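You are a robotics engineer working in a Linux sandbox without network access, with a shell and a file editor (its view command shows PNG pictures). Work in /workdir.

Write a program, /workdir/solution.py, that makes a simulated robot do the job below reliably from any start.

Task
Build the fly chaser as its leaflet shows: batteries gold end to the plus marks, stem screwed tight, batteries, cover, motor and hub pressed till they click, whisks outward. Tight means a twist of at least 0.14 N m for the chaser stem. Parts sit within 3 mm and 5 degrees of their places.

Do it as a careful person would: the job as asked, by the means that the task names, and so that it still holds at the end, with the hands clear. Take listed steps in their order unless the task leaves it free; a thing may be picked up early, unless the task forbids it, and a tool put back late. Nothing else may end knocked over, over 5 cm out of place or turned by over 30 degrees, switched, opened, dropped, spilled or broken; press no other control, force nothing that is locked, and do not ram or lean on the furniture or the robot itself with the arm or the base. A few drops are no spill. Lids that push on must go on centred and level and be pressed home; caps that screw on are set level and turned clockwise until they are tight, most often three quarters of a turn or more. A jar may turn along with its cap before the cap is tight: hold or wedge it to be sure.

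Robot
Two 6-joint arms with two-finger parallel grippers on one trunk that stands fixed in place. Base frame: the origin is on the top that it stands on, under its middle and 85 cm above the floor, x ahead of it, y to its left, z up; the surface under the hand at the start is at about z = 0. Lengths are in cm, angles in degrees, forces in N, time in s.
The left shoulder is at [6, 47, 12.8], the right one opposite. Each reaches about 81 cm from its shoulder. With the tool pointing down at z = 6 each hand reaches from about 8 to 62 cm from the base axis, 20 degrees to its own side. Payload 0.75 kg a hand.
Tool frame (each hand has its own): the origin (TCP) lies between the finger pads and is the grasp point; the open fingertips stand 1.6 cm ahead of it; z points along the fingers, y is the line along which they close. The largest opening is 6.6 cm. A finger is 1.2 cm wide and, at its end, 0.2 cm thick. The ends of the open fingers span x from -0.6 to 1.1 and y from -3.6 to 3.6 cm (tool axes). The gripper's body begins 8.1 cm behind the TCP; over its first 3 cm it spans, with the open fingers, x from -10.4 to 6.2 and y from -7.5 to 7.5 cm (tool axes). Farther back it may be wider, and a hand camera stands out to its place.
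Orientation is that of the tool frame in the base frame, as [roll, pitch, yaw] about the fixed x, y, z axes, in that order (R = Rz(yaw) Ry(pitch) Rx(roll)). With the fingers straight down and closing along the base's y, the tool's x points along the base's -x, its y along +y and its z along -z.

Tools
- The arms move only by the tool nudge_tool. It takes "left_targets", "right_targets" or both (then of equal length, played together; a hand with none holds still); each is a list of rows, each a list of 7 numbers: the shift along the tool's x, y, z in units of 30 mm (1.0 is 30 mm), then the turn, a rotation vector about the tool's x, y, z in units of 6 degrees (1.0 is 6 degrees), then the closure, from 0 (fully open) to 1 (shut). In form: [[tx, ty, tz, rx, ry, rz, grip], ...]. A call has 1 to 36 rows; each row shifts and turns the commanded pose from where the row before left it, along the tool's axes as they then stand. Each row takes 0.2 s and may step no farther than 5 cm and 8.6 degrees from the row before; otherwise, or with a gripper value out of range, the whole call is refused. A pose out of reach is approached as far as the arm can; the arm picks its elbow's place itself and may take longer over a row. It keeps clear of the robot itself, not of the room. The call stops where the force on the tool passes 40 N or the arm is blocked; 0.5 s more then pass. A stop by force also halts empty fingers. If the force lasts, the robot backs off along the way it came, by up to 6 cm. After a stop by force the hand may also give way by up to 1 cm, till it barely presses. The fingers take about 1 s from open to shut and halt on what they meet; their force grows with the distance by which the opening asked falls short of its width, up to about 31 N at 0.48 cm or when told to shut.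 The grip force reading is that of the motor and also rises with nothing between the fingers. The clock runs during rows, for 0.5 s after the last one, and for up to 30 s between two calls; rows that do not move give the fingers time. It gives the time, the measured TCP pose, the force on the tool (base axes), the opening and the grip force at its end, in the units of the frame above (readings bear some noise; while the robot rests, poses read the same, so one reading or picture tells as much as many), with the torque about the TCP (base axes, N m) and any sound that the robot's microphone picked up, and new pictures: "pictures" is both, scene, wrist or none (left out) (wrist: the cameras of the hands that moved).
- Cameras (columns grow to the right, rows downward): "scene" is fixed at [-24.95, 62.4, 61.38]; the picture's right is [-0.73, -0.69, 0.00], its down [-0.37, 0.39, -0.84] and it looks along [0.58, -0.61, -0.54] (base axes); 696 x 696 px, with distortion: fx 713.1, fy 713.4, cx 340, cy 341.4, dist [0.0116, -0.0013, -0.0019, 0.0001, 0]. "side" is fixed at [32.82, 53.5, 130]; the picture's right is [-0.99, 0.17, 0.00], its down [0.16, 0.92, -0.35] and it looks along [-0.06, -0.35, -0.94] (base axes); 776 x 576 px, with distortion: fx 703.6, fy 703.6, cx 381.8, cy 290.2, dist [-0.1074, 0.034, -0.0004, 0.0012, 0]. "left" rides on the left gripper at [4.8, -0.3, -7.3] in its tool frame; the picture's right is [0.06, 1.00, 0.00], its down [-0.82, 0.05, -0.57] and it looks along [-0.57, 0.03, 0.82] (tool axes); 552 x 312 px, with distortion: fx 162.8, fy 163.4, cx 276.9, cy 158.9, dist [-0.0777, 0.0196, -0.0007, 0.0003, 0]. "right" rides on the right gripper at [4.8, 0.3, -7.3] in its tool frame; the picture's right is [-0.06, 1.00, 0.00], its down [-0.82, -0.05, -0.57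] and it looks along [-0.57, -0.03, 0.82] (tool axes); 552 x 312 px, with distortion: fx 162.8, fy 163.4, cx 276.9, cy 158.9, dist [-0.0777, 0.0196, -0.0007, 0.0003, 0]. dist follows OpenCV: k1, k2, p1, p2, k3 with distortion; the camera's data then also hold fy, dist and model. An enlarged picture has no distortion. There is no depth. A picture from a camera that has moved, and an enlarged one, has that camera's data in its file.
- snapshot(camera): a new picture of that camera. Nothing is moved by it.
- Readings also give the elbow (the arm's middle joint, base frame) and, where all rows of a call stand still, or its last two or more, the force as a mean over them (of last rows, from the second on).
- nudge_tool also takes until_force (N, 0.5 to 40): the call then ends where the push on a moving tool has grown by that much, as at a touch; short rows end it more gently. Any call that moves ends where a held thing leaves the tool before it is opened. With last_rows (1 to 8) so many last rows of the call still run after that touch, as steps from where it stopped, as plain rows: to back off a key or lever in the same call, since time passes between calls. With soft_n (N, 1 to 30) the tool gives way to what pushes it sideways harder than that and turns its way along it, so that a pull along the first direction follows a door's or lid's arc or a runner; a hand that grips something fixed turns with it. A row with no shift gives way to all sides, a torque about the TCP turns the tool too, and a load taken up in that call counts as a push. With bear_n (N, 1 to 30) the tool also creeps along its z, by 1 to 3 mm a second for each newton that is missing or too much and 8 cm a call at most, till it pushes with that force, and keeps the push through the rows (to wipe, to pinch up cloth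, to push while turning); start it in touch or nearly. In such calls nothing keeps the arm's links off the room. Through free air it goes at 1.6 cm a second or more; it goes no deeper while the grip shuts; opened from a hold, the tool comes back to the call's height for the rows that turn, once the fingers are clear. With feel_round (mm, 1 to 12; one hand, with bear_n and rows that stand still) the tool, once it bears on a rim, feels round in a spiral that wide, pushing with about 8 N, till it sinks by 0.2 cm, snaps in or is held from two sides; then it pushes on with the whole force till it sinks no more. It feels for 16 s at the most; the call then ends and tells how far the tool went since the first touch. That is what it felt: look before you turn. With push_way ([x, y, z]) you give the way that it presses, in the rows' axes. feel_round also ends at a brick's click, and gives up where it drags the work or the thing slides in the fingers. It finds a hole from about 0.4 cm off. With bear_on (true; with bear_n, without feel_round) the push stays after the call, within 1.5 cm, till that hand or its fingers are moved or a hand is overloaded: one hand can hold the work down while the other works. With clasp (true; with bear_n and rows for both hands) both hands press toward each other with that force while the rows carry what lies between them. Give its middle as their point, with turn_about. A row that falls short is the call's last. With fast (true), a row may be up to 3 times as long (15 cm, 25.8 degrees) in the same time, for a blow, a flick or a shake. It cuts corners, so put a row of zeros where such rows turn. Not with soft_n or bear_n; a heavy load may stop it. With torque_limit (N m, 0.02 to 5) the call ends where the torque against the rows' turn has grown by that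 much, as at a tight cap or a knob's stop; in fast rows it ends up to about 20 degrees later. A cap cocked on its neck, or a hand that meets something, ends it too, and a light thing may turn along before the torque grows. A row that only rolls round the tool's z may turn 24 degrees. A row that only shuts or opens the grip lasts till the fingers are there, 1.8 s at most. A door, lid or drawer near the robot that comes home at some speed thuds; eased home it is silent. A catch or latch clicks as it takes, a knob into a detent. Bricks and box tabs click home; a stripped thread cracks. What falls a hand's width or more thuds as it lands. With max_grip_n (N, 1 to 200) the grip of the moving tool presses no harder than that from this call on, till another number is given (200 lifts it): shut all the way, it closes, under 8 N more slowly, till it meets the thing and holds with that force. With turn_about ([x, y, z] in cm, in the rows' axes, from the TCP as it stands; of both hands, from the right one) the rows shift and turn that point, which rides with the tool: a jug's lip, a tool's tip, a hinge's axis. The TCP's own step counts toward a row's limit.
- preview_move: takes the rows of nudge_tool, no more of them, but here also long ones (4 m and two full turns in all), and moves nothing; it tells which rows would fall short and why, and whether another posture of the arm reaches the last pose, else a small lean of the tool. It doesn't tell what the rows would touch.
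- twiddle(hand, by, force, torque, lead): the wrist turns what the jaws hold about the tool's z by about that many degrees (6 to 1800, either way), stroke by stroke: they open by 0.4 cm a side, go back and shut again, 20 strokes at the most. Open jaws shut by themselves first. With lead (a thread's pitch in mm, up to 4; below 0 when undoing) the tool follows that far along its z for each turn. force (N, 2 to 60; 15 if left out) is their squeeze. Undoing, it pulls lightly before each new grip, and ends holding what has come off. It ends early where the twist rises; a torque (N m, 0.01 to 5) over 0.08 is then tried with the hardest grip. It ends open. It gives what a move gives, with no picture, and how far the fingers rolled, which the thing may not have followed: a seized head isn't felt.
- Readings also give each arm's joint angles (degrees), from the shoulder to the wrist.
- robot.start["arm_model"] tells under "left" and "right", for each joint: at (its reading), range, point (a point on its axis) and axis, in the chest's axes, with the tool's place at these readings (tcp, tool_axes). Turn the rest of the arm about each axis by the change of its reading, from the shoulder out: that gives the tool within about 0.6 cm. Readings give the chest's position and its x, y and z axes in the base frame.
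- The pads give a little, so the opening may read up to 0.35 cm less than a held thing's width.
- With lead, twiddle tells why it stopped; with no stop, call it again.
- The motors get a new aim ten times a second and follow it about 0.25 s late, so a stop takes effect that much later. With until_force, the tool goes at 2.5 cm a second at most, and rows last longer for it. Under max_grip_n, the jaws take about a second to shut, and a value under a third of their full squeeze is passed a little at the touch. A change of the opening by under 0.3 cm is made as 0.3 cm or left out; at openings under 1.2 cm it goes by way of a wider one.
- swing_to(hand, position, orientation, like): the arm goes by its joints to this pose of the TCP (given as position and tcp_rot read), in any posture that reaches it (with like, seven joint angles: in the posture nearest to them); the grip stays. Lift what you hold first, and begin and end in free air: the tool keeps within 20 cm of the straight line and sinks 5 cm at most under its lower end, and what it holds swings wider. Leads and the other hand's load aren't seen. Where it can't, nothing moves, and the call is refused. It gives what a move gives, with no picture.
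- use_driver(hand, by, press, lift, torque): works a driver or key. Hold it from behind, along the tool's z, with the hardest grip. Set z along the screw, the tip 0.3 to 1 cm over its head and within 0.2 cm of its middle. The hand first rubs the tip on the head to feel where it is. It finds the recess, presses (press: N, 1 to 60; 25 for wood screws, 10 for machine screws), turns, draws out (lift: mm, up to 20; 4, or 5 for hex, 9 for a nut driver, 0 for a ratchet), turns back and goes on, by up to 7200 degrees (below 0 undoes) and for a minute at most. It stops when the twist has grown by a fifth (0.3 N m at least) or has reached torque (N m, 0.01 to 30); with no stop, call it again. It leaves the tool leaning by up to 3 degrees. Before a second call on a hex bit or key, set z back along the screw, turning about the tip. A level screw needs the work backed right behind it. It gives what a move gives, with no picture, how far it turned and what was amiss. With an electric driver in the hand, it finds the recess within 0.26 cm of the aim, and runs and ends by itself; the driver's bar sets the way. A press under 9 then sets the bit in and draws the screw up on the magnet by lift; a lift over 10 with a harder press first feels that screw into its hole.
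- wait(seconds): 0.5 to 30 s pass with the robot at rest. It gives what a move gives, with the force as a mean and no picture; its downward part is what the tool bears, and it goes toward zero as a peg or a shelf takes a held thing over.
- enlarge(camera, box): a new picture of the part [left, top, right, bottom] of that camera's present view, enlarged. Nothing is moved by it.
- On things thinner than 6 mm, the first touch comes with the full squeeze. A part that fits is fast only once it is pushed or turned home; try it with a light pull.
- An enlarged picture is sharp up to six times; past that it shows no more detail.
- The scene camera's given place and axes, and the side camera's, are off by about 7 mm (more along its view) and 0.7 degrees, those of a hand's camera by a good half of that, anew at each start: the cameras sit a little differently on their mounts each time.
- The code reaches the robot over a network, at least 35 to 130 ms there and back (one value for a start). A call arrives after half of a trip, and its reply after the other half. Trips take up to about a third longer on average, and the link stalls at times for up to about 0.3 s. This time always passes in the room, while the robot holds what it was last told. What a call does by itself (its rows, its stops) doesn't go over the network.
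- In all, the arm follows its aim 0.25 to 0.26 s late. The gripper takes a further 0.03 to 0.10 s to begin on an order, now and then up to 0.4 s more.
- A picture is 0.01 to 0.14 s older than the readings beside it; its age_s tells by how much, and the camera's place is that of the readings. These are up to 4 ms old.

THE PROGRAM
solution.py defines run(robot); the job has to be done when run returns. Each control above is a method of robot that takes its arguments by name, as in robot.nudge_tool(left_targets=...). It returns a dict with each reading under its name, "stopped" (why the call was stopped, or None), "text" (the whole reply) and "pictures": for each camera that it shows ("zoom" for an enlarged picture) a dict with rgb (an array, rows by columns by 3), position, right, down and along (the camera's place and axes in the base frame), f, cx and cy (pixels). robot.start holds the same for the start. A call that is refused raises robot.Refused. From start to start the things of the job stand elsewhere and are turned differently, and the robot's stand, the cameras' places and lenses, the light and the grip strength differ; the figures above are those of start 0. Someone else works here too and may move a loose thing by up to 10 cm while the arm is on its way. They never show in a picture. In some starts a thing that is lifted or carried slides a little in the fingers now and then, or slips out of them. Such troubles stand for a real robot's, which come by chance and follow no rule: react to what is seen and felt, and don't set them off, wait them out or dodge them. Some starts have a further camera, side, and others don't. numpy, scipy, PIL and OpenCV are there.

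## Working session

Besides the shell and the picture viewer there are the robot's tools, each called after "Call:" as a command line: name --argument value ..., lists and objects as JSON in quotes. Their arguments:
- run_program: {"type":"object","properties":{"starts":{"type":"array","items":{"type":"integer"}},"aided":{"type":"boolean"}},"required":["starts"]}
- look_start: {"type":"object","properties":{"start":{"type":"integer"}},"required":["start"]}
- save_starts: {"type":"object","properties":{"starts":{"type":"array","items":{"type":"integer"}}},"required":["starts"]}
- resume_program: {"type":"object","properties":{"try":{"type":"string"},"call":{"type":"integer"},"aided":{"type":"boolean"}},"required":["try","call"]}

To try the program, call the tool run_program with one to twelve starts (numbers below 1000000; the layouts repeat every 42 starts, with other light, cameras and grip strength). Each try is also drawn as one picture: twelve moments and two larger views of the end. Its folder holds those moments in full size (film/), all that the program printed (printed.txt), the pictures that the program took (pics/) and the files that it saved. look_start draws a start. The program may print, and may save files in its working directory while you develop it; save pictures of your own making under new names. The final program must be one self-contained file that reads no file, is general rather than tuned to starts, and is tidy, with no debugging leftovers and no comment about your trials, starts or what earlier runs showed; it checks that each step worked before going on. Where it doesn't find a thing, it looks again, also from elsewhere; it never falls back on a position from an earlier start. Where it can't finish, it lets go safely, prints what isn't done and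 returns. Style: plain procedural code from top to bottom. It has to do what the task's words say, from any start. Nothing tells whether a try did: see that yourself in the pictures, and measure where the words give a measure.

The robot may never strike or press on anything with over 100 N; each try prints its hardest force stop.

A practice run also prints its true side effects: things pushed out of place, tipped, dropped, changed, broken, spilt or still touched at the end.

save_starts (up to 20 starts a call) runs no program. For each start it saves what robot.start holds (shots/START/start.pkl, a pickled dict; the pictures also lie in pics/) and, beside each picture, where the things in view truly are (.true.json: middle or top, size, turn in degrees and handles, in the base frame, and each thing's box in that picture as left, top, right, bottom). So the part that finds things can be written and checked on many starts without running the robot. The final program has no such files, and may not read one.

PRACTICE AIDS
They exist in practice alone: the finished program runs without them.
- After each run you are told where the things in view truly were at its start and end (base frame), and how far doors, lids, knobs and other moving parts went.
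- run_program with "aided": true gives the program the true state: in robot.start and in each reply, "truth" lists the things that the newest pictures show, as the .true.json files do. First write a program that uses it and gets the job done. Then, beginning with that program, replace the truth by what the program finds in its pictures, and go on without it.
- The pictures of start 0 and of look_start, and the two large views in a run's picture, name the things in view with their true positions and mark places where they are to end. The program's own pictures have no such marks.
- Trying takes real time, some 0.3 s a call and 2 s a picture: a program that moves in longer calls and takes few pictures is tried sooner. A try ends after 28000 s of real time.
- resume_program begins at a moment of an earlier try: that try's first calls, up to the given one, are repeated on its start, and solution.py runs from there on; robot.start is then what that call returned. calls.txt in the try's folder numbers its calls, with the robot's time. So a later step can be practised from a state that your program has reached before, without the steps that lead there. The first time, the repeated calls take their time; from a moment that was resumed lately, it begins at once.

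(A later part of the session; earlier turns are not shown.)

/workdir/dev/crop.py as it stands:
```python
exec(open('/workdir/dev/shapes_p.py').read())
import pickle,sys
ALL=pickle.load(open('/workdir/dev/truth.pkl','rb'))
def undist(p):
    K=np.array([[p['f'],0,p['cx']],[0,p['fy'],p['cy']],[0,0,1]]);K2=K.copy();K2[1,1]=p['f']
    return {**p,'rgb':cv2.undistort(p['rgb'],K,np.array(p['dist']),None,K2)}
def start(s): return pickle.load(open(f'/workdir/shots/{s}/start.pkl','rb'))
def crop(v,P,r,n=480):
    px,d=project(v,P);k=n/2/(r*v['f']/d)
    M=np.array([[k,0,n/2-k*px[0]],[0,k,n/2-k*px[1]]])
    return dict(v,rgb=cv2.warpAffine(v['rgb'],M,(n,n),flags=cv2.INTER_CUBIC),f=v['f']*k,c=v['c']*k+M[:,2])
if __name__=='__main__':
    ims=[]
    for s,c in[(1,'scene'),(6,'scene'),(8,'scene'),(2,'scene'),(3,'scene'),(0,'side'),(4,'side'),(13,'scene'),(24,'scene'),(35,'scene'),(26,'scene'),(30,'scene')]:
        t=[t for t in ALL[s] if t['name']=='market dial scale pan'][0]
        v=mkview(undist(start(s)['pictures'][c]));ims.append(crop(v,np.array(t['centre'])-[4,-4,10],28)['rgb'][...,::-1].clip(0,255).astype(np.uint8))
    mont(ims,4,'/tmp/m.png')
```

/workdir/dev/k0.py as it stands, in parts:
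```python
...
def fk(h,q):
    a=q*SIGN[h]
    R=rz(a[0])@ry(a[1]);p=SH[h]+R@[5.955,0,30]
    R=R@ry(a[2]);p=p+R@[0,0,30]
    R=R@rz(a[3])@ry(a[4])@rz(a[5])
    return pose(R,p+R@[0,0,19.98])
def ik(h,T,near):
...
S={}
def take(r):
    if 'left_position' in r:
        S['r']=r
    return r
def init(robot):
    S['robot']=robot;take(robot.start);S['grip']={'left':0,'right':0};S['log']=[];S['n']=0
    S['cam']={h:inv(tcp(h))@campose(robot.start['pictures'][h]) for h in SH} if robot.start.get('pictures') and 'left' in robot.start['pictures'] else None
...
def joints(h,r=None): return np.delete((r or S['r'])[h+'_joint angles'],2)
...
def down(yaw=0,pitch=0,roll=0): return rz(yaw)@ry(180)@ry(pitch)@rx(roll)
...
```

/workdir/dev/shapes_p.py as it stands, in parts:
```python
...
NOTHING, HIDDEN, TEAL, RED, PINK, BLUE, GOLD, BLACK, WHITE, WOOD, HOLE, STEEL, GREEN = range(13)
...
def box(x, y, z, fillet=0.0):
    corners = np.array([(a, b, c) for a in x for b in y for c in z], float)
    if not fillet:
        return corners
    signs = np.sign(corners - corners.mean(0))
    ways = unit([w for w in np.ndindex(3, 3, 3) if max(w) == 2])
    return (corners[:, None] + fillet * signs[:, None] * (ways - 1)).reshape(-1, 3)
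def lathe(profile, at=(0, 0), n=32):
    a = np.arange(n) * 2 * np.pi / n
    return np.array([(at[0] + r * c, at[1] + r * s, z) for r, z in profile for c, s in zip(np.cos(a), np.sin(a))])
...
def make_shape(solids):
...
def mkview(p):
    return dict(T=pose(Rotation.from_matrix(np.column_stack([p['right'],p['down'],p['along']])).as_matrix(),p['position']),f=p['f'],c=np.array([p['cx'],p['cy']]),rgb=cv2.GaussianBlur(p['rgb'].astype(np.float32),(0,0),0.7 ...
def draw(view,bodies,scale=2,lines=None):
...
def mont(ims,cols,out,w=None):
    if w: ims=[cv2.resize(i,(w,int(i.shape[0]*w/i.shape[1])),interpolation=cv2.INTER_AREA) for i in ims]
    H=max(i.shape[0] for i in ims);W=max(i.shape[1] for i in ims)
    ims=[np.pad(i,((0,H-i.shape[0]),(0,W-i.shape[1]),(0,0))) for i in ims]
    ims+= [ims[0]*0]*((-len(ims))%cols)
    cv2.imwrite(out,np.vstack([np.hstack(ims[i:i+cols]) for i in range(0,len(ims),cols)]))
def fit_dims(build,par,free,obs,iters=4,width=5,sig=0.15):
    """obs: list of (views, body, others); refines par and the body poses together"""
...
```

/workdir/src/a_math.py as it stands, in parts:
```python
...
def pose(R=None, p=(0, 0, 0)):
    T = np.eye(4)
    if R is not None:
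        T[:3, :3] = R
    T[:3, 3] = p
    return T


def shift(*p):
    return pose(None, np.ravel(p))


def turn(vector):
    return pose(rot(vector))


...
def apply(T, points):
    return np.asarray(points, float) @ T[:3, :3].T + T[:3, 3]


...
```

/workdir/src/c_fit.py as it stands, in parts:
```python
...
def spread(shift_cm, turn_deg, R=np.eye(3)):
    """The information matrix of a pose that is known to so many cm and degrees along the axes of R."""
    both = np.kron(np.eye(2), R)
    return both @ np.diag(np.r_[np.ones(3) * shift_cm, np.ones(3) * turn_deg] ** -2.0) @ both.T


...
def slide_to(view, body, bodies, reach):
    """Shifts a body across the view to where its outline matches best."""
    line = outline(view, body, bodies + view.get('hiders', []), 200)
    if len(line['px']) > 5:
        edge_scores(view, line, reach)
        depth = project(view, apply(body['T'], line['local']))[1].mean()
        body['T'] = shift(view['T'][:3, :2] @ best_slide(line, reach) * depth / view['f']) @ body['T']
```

View /tmp/m.png

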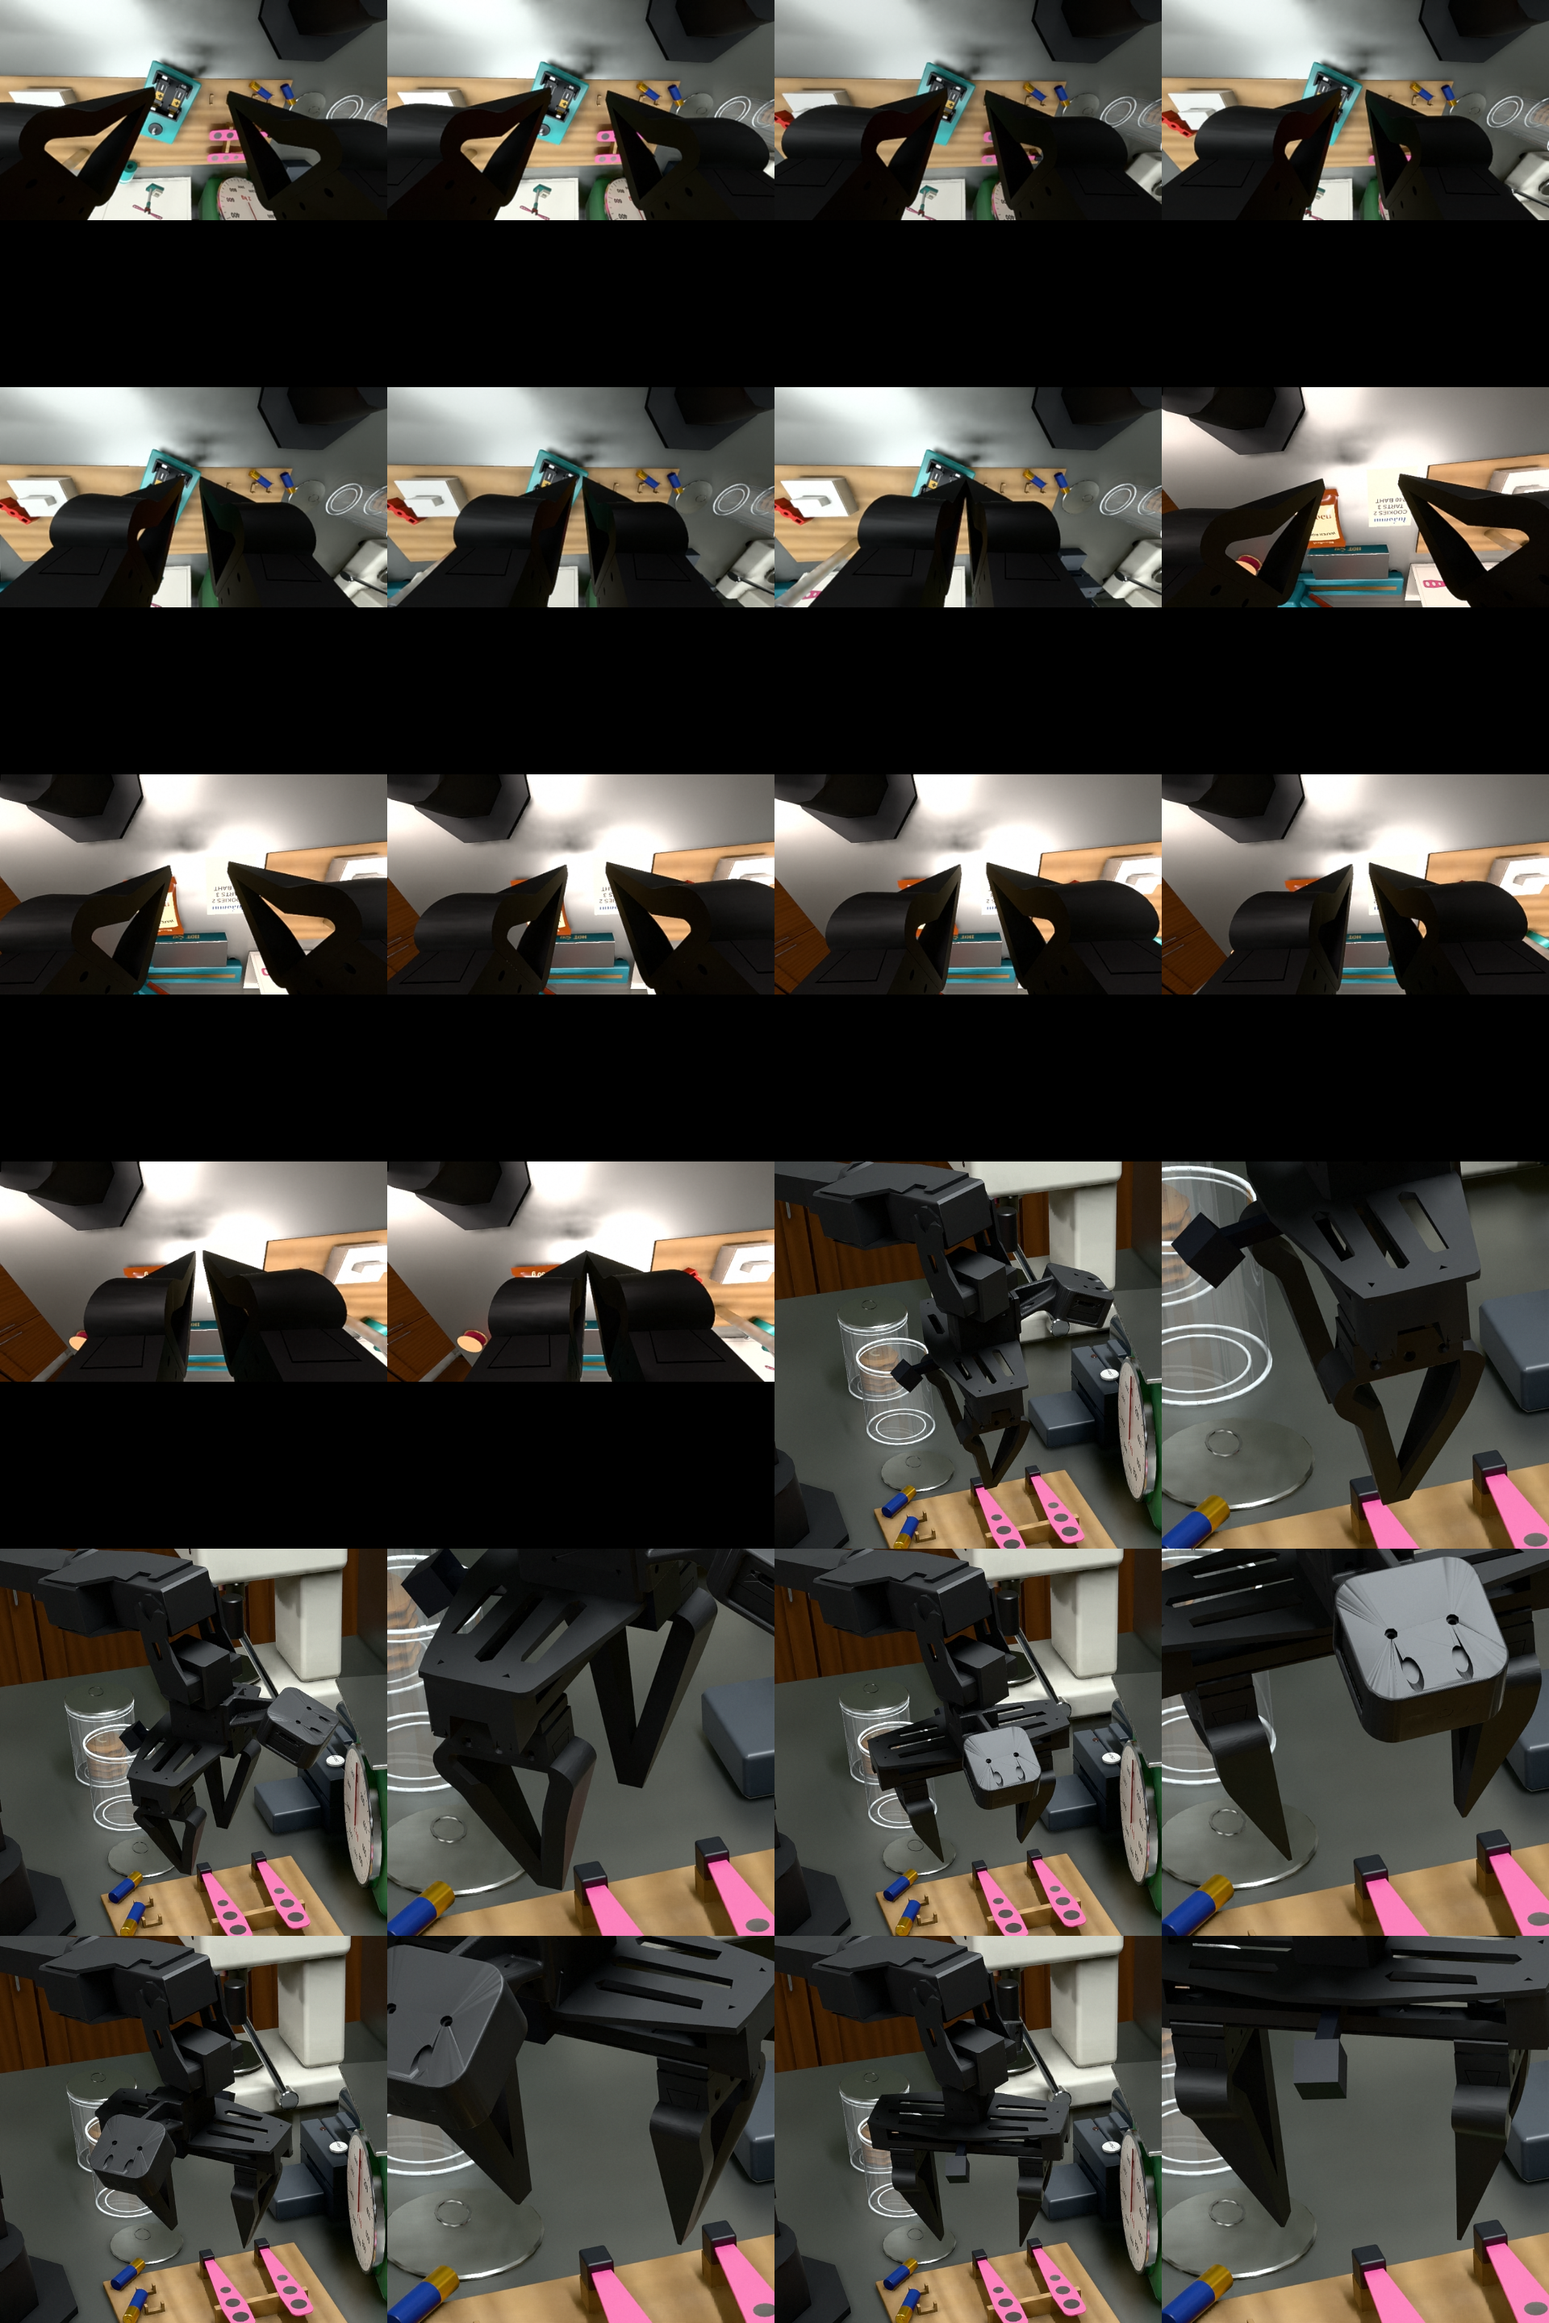

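View /tmp/m2.png

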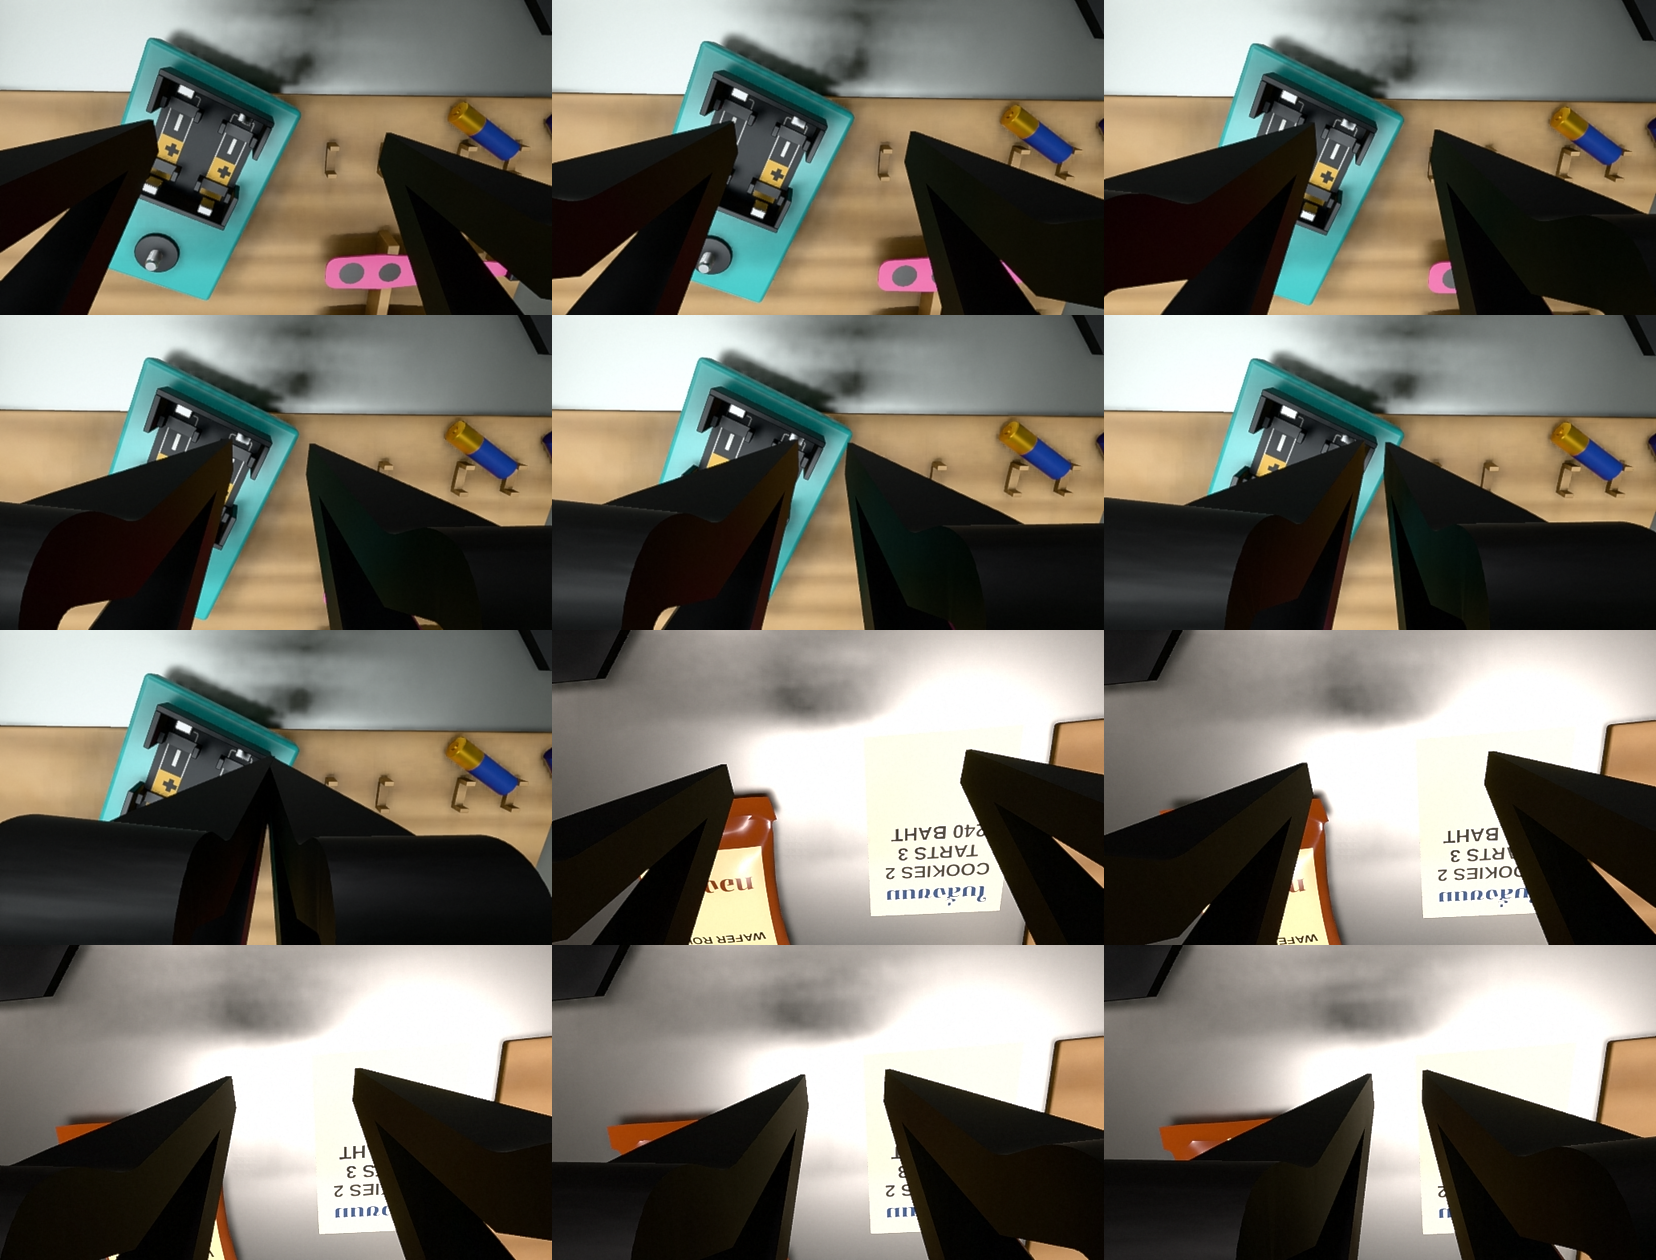

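```bash
cd /workdir && cat > dev/g2.py <<'EOF'
exec(open('/workdir/dev/crop.py').read().split("if __name__")[0])
D=pickle.load(open('/workdir/runs/009_start2/log.pkl','rb'));L=D['log']
def tcp(h,r): return pose(Rotation.from_euler('xyz',r[h+'_tcp_rot'],degrees=True).as_matrix(),r[h+'_position'])
MOUNT={'left':pose(rot([-28.05,-26.48,83.54]),(4.77,-.27,-7.37)),'right':pose(rot([-26.78,-28.58,90.17]),(4.8,.27,-7.37))}
def finger(p,o):
    g=type('P',(),p); s=[]
    for k in(-1,1):
        w=np.array([(-.1,0,1.55),(-.1,.08,1.55),(.93,0,1.47),(.93,.08,1.47),(-1.78,.46,-3),(-1.78,1.97,-3),(1.83,.46,-3),(1.83,1.97,-3)])
        a=np.arange(12)*np.pi/6
        hump=np.array([(g.hx+g.hr*np.cos(t),y,g.hz+g.hr*np.sin(t)) for t in a for y in(g.hy0,g.hy1)])
        heel=np.array([(x,y,z) for x,z in((g.ax,g.hz),(g.bx,-7.3),(-g.bx,-7.3),(g.cx,g.cz),(-1.78,-3)) for y in(g.ky0,g.ky1)])
        s+=[(BLACK,(c+[0,o/2,0])*[1,k,1]) for c in(w,hump,heel)]
    return s
fp=dict(hx=1.9,hz=-4.2,hr=.9,hy0=.6,hy1=2.2,ax=2.2,bx=1.2,cx=-2.6,cz=-5,ky0=.7,ky1=2.4)
def body(p):
    g=type('P',(),p)
    return finger(fp,6.6)+[(BLACK,np.array([(x*i,y*j,z) for x,y in((g.rx,2),(g.rx2,g.ry)) for i in(-1,1) for j in(-1,1) for z in(g.r0,g.r1)])),(BLACK,box((g.m0,g.m1),(-g.my,g.my),(-17,g.r0))),
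      (BLACK,apply(shift(g.dx,0,g.dz)@turn(g.da*10*Y),box((-g.dw,g.dw),(-g.dw,g.dw),(-g.dh,g.dh),.5))),(BLACK,apply(shift(g.kx,-.3,g.kz)@turn(-35*Y),box((-g.kw,g.kw),(-g.kw,g.kw),(-g.kw,g.kw))))]
if __name__=='__main__':
    obs=[]
    for e in L:
        if e['tag']=='fingerw':
            v=mkview(e['pic']);v['T']=MOUNT[e['hand']].copy();o=e['r'][e['hand']+'_opening']
            b=dict(shape=make_shape(finger(fp,o)),T=np.eye(4),info=spread(.3,.4));fit([v],[b],16);obs.append((v,b,o))
    # dims per opening, averaged
    acc=[]
    for v,b,o in obs[3:6]+obs[10:13]:
        acc.append(fit_dims(lambda p:finger(p,o),fp,['hx','hz','hr','hy1','ax','ky1'],[([v],b,[])],8,10,.3))
    fp={k:np.mean([a[k] for a in acc]) for k in fp};print(fp)
    ims=[]
    for v,b,o in obs[::3]:
        b['shape']=make_shape(finger(fp,o));fit([v],[b],8);ims.append(draw(v,[b],1))
    par=dict(rx=3,rx2=2.2,ry=7.5,r0=-10.6,r1=-8.1,m0=-2.5,m1=2.5,my=2.3,dx=-7.5,dz=-11.6,da=2.5,dw=2.6,dh=1.5,kx=5.2,kz=-8,kw=.7)
    o2=[]
    for e in L:
        if e['tag']=='gripper':
            v=mkview(e['pic']);b=dict(shape=make_shape(body(par)),T=tcp('left',e['r']),info=spread(1.5,3));slide_to(v,b,[b],40);fit([v],[b],20);o2.append(([v],b,[]))
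    for k in range(3):par=fit_dims(body,par,[k for k in par if k not in('ry',)],o2,8,6,.5)
    ims+=[draw(o[0][0],[o[1]],1)[100:660,100:660] for o in o2]
    mont(ims[:5],3,'/tmp/m.png');mont(ims[5:],3,'/tmp/m2.png')
    a=cv2.imread('/tmp/m.png');b=cv2.imread('/tmp/m2.png');cv2.imwrite('/tmp/m.png',np.vstack([a,b[:,:a.shape[1]]]))
EOF
python3 dev/g2.py
```

```text
hx=2.194(0.143), hz=-4.895(0.161), hr=0.469(0.030), hy1=3.019(0.214), ax=1.717(0.092), ky1=3.097(0.065)
hx=1.699(0.204), hz=-4.664(0.188), hr=0.797(0.161), hy1=2.471(0.159), ax=1.526(0.088), ky1=3.229(0.060)
hx=0.173(0.067), hz=-4.892(0.075), hr=2.262(0.030), hy1=2.082(0.055), ax=1.727(0.105), ky1=2.778(0.063)
hx=1.621(0.186), hz=-4.576(0.166), hr=0.901(0.124), hy1=2.279(0.179), ax=2.158(0.145), ky1=2.505(0.080)
hx=1.668(0.201), hz=-4.708(0.141), hr=0.949(0.160), hy1=2.017(0.122), ax=1.923(0.086), ky1=2.755(0.070)
hx=1.862(0.170), hz=-5.360(0.081), hr=1.098(0.139), hy1=1.820(0.072), ax=1.391(0.077), ky1=3.102(0.055)
{'hx': np.float64(1.5359851083218403), 'hz': np.float64(-4.849068334260627), 'hr': np.float64(1.079447779043711), 'hy0': np.float64(0.6), 'hy1': np.float64(2.2813193671488015), 'ax': np.float64(1.7404155907111996), 'bx': np.float64(1.2), 'cx': np.float64(-2.6), 'cz': np.float64(-5.0), 'ky0': np.float64(0.7000000000000001), 'ky1': np.float64(2.911081340534054)}
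rx=2.918(0.037), rx2=1.925(0.023), r0=-10.465(0.021), r1=-8.241(0.026), m0=-2.696(0.034), m1=2.337(0.036), my=2.406(0.021), dx=-7.682(0.034), dz=-11.544(0.031), da=2.464(0.052), dw=2.552(0.020), dh=1.195(0.016), kx=5.030(0.024), kz=-8.032(0.025), kw=0.702(0.009)
rx=2.805(0.035), rx2=1.927(0.022), r0=-10.353(0.021), r1=-8.170(0.025), m0=-2.766(0.033), m1=2.188(0.036), my=2.501(0.017), dx=-7.729(0.032), dz=-11.465(0.030), da=2.501(0.054), dw=2.542(0.017), dh=1.190(0.015), kx=5.000(0.024), kz=-8.013(0.025), kw=0.693(0.009)
rx=2.732(0.037), rx2=1.953(0.023), r0=-10.322(0.022), r1=-8.145(0.027), m0=-2.876(0.035), m1=2.189(0.036), my=2.518(0.017), dx=-7.865(0.032), dz=-11.426(0.029), da=2.459(0.054), dw=2.495(0.017), dh=1.224(0.015), kx=4.981(0.025), kz=-8.040(0.025), kw=0.695(0.010)
```

View /tmp/m.png

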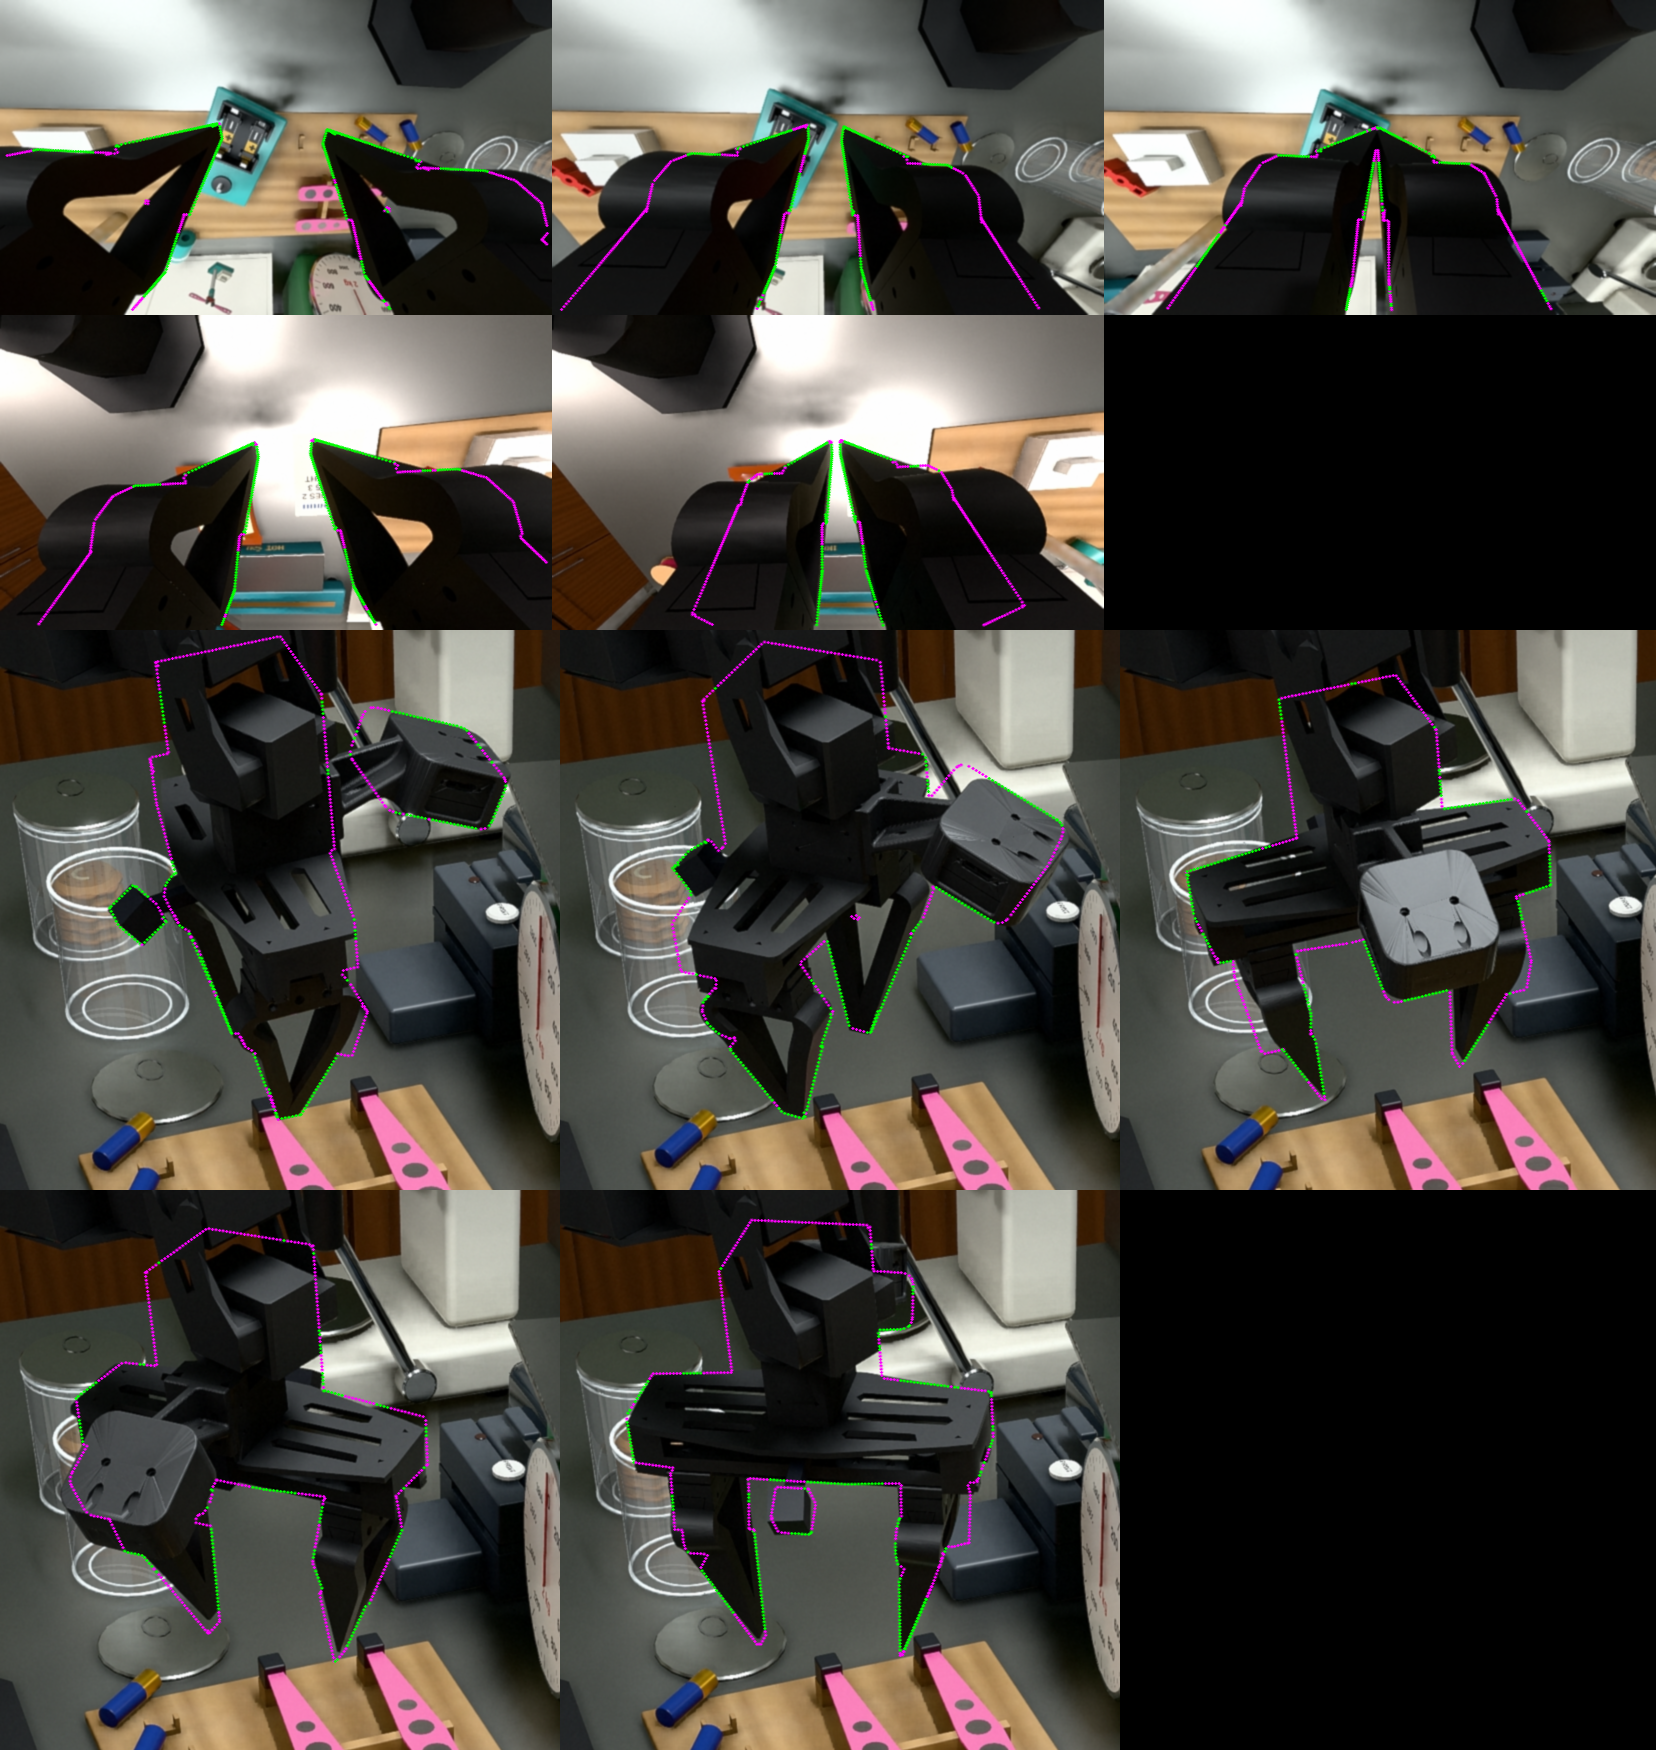

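```bash
cd /workdir && cat > solution.py <<'EOF'
exec(open('/workdir/dev/k0.py').read())
def sw(h,q):
    T=fk(h,q);t0=S['r']['t']
    r=take(S['robot'].swing_to(hand=h,position=T[:3,3].tolist(),orientation=Ro.from_matrix(T[:3,:3]).as_euler('xyz',degrees=True).tolist(),like=np.insert(q,2,0).tolist()))
    print('swing dt %.1f'%(r['t']-t0),'err',joints(h)-q,r['stopped'],r[h+'_force'])
    return r
def run(robot):
    init(robot);h='left'
    q=ik(h,pose(down(0),(25,15,25)),joints(h))
    t=time.time();r=sw(h,q);print(r['text']);print(time.time()-t)
    r=take(robot.nudge_tool(left_targets=[[0]*7],pictures='none'));print(r['text']);print(joints(h)-q)
    print({k:v for k,v in r.items() if k not in('text','pictures','truth')})
    for d in([1,0,0,0,0,0],[-1,0,0,0,0,0],[0,1,1,1,1,1],[0,-1,-1,-1,-1,-1],[20,0,0,0,0,100],[-20,0,0,0,-100,-100],[0,0,0,40,0,0],[0,0,0,-40,100,0]):
        q=q+d;t=time.time();sw(h,q);print(time.time()-t)
    print(robot.start['text'][:1500])
EOF
```

```text
(no output)
```

Call:
run_program --starts '[24]'

```text
start 24: the program crashed; ended at 12 s after 10 calls; force stops 0; side effects: none; picture: runs/010_start24/film.png
truly, at the start (base frame, cm): fly chaser base middle [29.9, 9.8, 2.9], turned 100.0 degrees; pink fly whisk middle [32.2, 27.3, 2.4], turned -90.0 degrees; pink fly whisk middle [38.7, 27.3, 2.4], turned -90.0 degrees; chaser battery middle [33.9, 43.6, 0.7], turned -172.0 degrees; chaser battery middle [21.0, 29.9, 1.5], turned -62.0 degrees; battery cover middle [30.0, -12.3, 2.8], turned -161.0 degrees; chaser stem middle [37.7, -9.0, 7.5], turned 90.0 degrees; motor head middle [40.5, -23.8, 2.5], turned 127.0 degrees; red rotor hub middle [32.8, -24.4, 1.6], turned -137.0 degrees; small parts board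 middle [32.2, 6.0, 1.6], turned -90.0 degrees; fly chaser leaflet middle [58.0, -4.5, 13.3], turned -90.0 degrees; market dial scale pan middle [55.3, 28.7, 20.3], slid to 0.0 (shut 0.0, open 1.6); market dial scale middle [54.9, 28.6, 8.5], turned -82.0 degrees; order card middle [28.0, -32.0, 0.0], turned -90.0 degrees; cookie can lid middle [26.5, 43.5, 0.2], turned 90.0 degrees; label printer print button middle [51.0, 44.5, 7.8], slid to -0.0 (shut 0.0, open 0.2)
truly, at the end (base frame, cm): fly chaser base middle [29.9, 9.8, 2.9], turned 100.0 degrees; pink fly whisk middle [32.2, 27.3, 2.4], turned -90.0 degrees; pink fly whisk middle [38.7, 27.3, 2.4], turned -90.0 degrees; chaser battery middle [33.9, 43.6, 0.7], turned -172.0 degrees; chaser battery middle [21.0, 29.9, 1.5], turned -62.0 degrees; battery cover middle [30.0, -12.3, 2.8], turned -161.0 degrees; chaser stem middle [37.7, -9.0, 7.5], turned 90.0 degrees; motor head middle [40.5, -23.8, 2.5], turned 127.0 degrees; red rotor hub middle [32.8, -24.4, 1.6], turned -137.0 degrees; small parts board middle [32.2, 6.0, 1.6], turned -90.0 degrees; fly chaser leaflet middle [58.0, -4.5, 13.3], turned -90.0 degrees; order card middle [28.0, -32.0, 0.0], turned -90.0 degrees; impulse bag sealer press arm middle [55.0, -41.4, 13.2], turned to -24.0 degrees (shut -24.0, open 0.0); market dial scale pan middle [55.3, 28.7, 20.3], slid to 0.0 (shut 0.0, open 1.6); market dial scale middle [54.9, 28.6, 8.5], turned -82.0 degrees
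truly, parts that move: market dial scale pan slides from 0 (shut) to 16 (open) mm: 0 at the start, 0 to 0 on the way, 0 at the end; label printer print button slides from 0 (shut) to 2 (open) mm: -0 at the start, -0 to -0 on the way, -0 at the end; impulse bag sealer press arm turns from -24 (shut) to 0 (open) degrees: -24 at the start, -24 to -24 on the way, -24 at the end
 [25.07, 15.03, 24.77], 'left_tcp_rot': [179.6, -0.3, 179.7], 'left_force': [1.4, 0.0, 4.0], 'left_mean force': [1.11, -0.25, 4.17], 'left_ft_torque': [0.1, 0.13, -0.17], 'left_opening': 6.61, 'left_grip_force': 0.1, 'left_joint angles': [59.2, 2.9, 0.0, 82.7, 0.0, 94.9, 58.8], 'left_elbow': [9.82, 40.6, 42.49], 'right_position': [34.48, -6.73, 22.43], 'right_tcp_rot': [-178.8, -0.8, -179.5], 'right_force': [-4.6, -5.6, -2.3], 'right_mean force': [-3.7, -5.92, -3.53], 'right_ft_torque': [0.13, -0.01, -0.01], 'right_opening': 6.61, 'right_grip_force': 0.0, 'right_joint angles': [54.8, 31.3, 0.0, 45.2, 0.0, 105.0, 54.2], 'right_elbow': [17.9, -30.12, 35.4], "left joints allow a turn about the tool's z of": [230.0, -110.0], 'chest position': [0.01, -0.0, 12.83], 'chest axes': [[1.0, 0.0, 0.0], [0.0, 1.0, 0.0], [0.0, 0.0, 1.0]]}
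swing dt 0.9 err [-0.2   0.28  0.36  0.   -0.15 -0.1 ] None [2.5, -2.7, 4.5]
0.4840564727783203
swing dt 0.8 err [ 0.4   0.28  0.46 -0.1  -0.15 -0.1 ] None [-0.1, -1.6, 3.1]
0.4729270935058594
swing dt 0.8 err [ 0.3   0.18  0.16 -0.1  -0.25 -0.3 ] None [-0.2, -0.2, 1.6]
0.4655792713165283
swing dt 0.9 err [0.2  1.28 1.16 0.3  0.05 0.1 ] None [-0.9, -1.9, -2.9]
0.4610285758972168
swing dt 2.1 err [-0.1   1.18  0.96 -0.1  -0.25 -0.3 ] None [1.3, -2.8, -3.0]
1.613123893737793
swing dt 2.7 err [-0.3   0.38  0.66 -2.2   0.45  2.6 ] None [-0.9, 3.4, 0.4]
1.5781564712524414
swing dt 1.6 err [-0.3   0.38  0.66 -3.    0.35  3.  ] None [-0.4, 2.9, 0.7]
0.9163541793823242
Traceback (most recent call last):
  File "solution.py", line 14, in run
    q=q+d;t=time.time();sw(h,q);print(time.time()-t)
                        ~~^^^^^
  File "solution.py", line 4, in sw
    r=take(S['robot'].swing_to(hand=h,position=T[:3,3].tolist(),orientation=Ro.from_matrix(T[:3,:3]).as_euler('xyz',degrees=True).tolist(),like=np.insert(q,2,0).tolist()))
           ~~~~~~~~~~~~~~~~~~~^^^^^^^^^^^^^^^^^^^^^^^^^^^^^^^^^^^^^^^^^^^^^^^^^^^^^^^^^^^^^^^^^^^^^^^^^^^^^^^^^^^^^^^^^^^^^^^^^^^^^^^^^^^^^^^^^^^^^^^^^^^^^^^^^^^^^^^^^^^^
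Refused: it found no way there; nothing moved
```

```bash
cd /workdir && head -c 3800 runs/010_start24/printed.txt; echo; cat runs/010_start24/calls.txt | cut -c1-200
```

```text
swing dt 1.0 err [-0.2   0.28  0.06  0.1   0.15 -0.6 ] None [0.7, -1.1, 3.9]
t: 1.0
left_position: [25.06, 15.04, 24.8]
left_tcp_rot: [179.6, -0.3, 179.6]
left_force: [0.7, -1.1, 3.9]
left_ft_torque: [0.11, 0.12, -0.11]
left_opening: 6.61
left_grip_force: 0.1
left_joint angles: [59.1, 2.9, 0.0, 82.7, 0.1, 94.9, 58.7]
left_elbow: [9.82, 40.6, 42.49]
right_position: [34.49, -6.72, 22.43]
right_tcp_rot: [-178.8, -0.8, -179.5]
right_force: [-4.5, -4.6, -1.9]
right_ft_torque: [0.12, -0.02, 0.0]
right_opening: 6.61
right_grip_force: 0.0
right_joint angles: [54.8, 31.3, 0.0, 45.2, 0.0, 105.0, 54.2]
right_elbow: [17.9, -30.12, 35.4]
chest position: [0.01, -0.0, 12.83]
chest axes: [[1.0, 0.0, 0.0], [0.0, 1.0, 0.0], [0.0, 0.0, 1.0]]
0.6548271179199219
t: 1.8
left_position: [25.07, 15.03, 24.77]
left_tcp_rot: [179.6, -0.3, 179.7]
left_force: [1.4, 0.0, 4.0]
left_mean force: [1.11, -0.25, 4.17]
left_ft_torque: [0.1, 0.13, -0.17]
left_opening: 6.61
left_grip_force: 0.1
left_joint angles: [59.2, 2.9, 0.0, 82.7, 0.0, 94.9, 58.8]
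left_elbow: [9.82, 40.6, 42.49]
right_position: [34.48, -6.73, 22.43]
right_tcp_rot: [-178.8, -0.8, -179.5]
right_force: [-4.6, -5.6, -2.3]
right_mean force: [-3.7, -5.92, -3.53]
right_ft_torque: [0.13, -0.01, -0.01]
right_opening: 6.61
right_grip_force: 0.0
right_joint angles: [54.8, 31.3, 0.0, 45.2, 0.0, 105.0, 54.2]
right_elbow: [17.9, -30.12, 35.4]
left joints allow a turn about the tool's z of: [230.0, -110.0]
chest position: [0.01, -0.0, 12.83]
chest axes: [[1.0, 0.0, 0.0], [0.0, 1.0, 0.0], [0.0, 0.0, 1.0]]
[-0.1   0.28  0.06  0.    0.15 -0.5 ]
{'stopped': None, 't': 1.8, 'left_position': [25.07, 15.03, 24.77], 'left_tcp_rot': [179.6, -0.3, 179.7], 'left_force': [1.4, 0.0, 4.0], 'left_mean force': [1.11, -0.25, 4.17], 'left_ft_torque': [0.1, 0.13, -0.17], 'left_opening': 6.61, 'left_grip_force': 0.1, 'left_joint angles': [59.2, 2.9, 0.0, 82.7, 0.0, 94.9, 58.8], 'left_elbow': [9.82, 40.6, 42.49], 'right_position': [34.48, -6.73, 22.43], 'right_tcp_rot': [-178.8, -0.8, -179.5], 'right_force': [-4.6, -5.6, -2.3], 'right_mean force': [-3.7, -5.92, -3.53], 'right_ft_torque': [0.13, -0.01, -0.01], 'right_opening': 6.61, 'right_grip_force': 0.0, 'right_joint angles': [54.8, 31.3, 0.0, 45.2, 0.0, 105.0, 54.2], 'right_elbow': [17.9, -30.12, 35.4], "left joints allow a turn about the tool's z of": [230.0, -110.0], 'chest position': [0.01, -0.0, 12.83], 'chest axes': [[1.0, 0.0, 0.0], [0.0, 1.0, 0.0], [0.0, 0.0, 1.0]]}
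swing dt 0.9 err [-0.2   0.28  0.36  0.   -0.15 -0.1 ] None [2.5, -2.7, 4.5]
0.4840564727783203
swing dt 0.8 err [ 0.4   0.28  0.46 -0.1  -0.15 -0.1 ] None [-0.1, -1.6, 3.1]
0.4729270935058594
swing dt 0.8 err [ 0.3   0.18  0.16 -0.1  -0.25 -0.3 ] None [-0.2, -0.2, 1.6]
0.4655792713165283
swing dt 0.9 err [0.2  1.28 1.16 0.3  0.05 0.1 ] None [-0.9, -1.9, -2.9]
0.4610285758972168
swing dt 2.1 err [-0.1   1.18  0.96 -0.1  -0.25 -0.3 ] None [1.3, -2.8, -3.0]
1.613123893737793
swing dt 2.7 err [-0.3   0.38  0.66 -2.2   0.45  2.6 ] None [-0.9, 3.4, 0.4]
1.5781564712524414
swing dt 1.6 err [-0.3   0.38  0.66 -3.    0.35  3.  ] None [-0.4, 2.9, 0.7]
0.9163541793823242
Traceback (most recent call last):
  File "solution.py", line 14, in run
    q=q+d;t=time.time();sw(h,q);print(time.time()-t)
                        ~~^^^^^
  File "solution.py", line 4, in sw
    r=take(S['robot'].swing_to(hand=h,position=T[:3,3].tolist(),orientation=Ro.from_matrix(T[:3,:3]).as_euler('xyz',degrees=True).tolist(),like=np.insert(q,2,0).tolist()))
           ~~~~~~~~~~~~~~~~~~~^^^^^^^^^^^^^^^^^^^^^^^^^^^^^^^^^^^^^^^^^^^^^^^^^
1 1.0 s swing_to
2 1.8 s nudge_tool
3 2.7 s swing_to
4 3.5 s swing_to
5 4.3 s swing_to
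6 5.2 s swing_to
7 7.3 s swing_to
8 10.0 s swing_to
9 11.6 s swing_to
```

```bash
cd /workdir && cat > dev/p1.py <<'EOF'
exec(open('/workdir/dev/crop.py').read().split("if __name__")[0])
ims=[]
for s,c in[(16,'side'),(6,'side'),(9,'scene'),(0,'side'),(11,'scene'),(12,'side')]:
    v=mkview(undist(start(s)['pictures'][c]))
    sh=make_shape([(STEEL,lathe([(5.5,0),(5.5,8)],n=12)),(STEEL,np.r_[lathe([(2.3,8)],n=12),lathe([(2.3,70)],n=12)])]+[(STEEL,lathe([(10.5,0),(10.5,1),(7,1.1),(7,8)],(6,y),12)) for y in(-47,47)])
    im=draw(v,[dict(shape=sh,T=np.eye(4),used=True)],1);ims.append(im[:600,:696])
mont(ims,3,'/tmp/m.png')
EOF
python3 dev/p1.py
```

```text
(no output)
```

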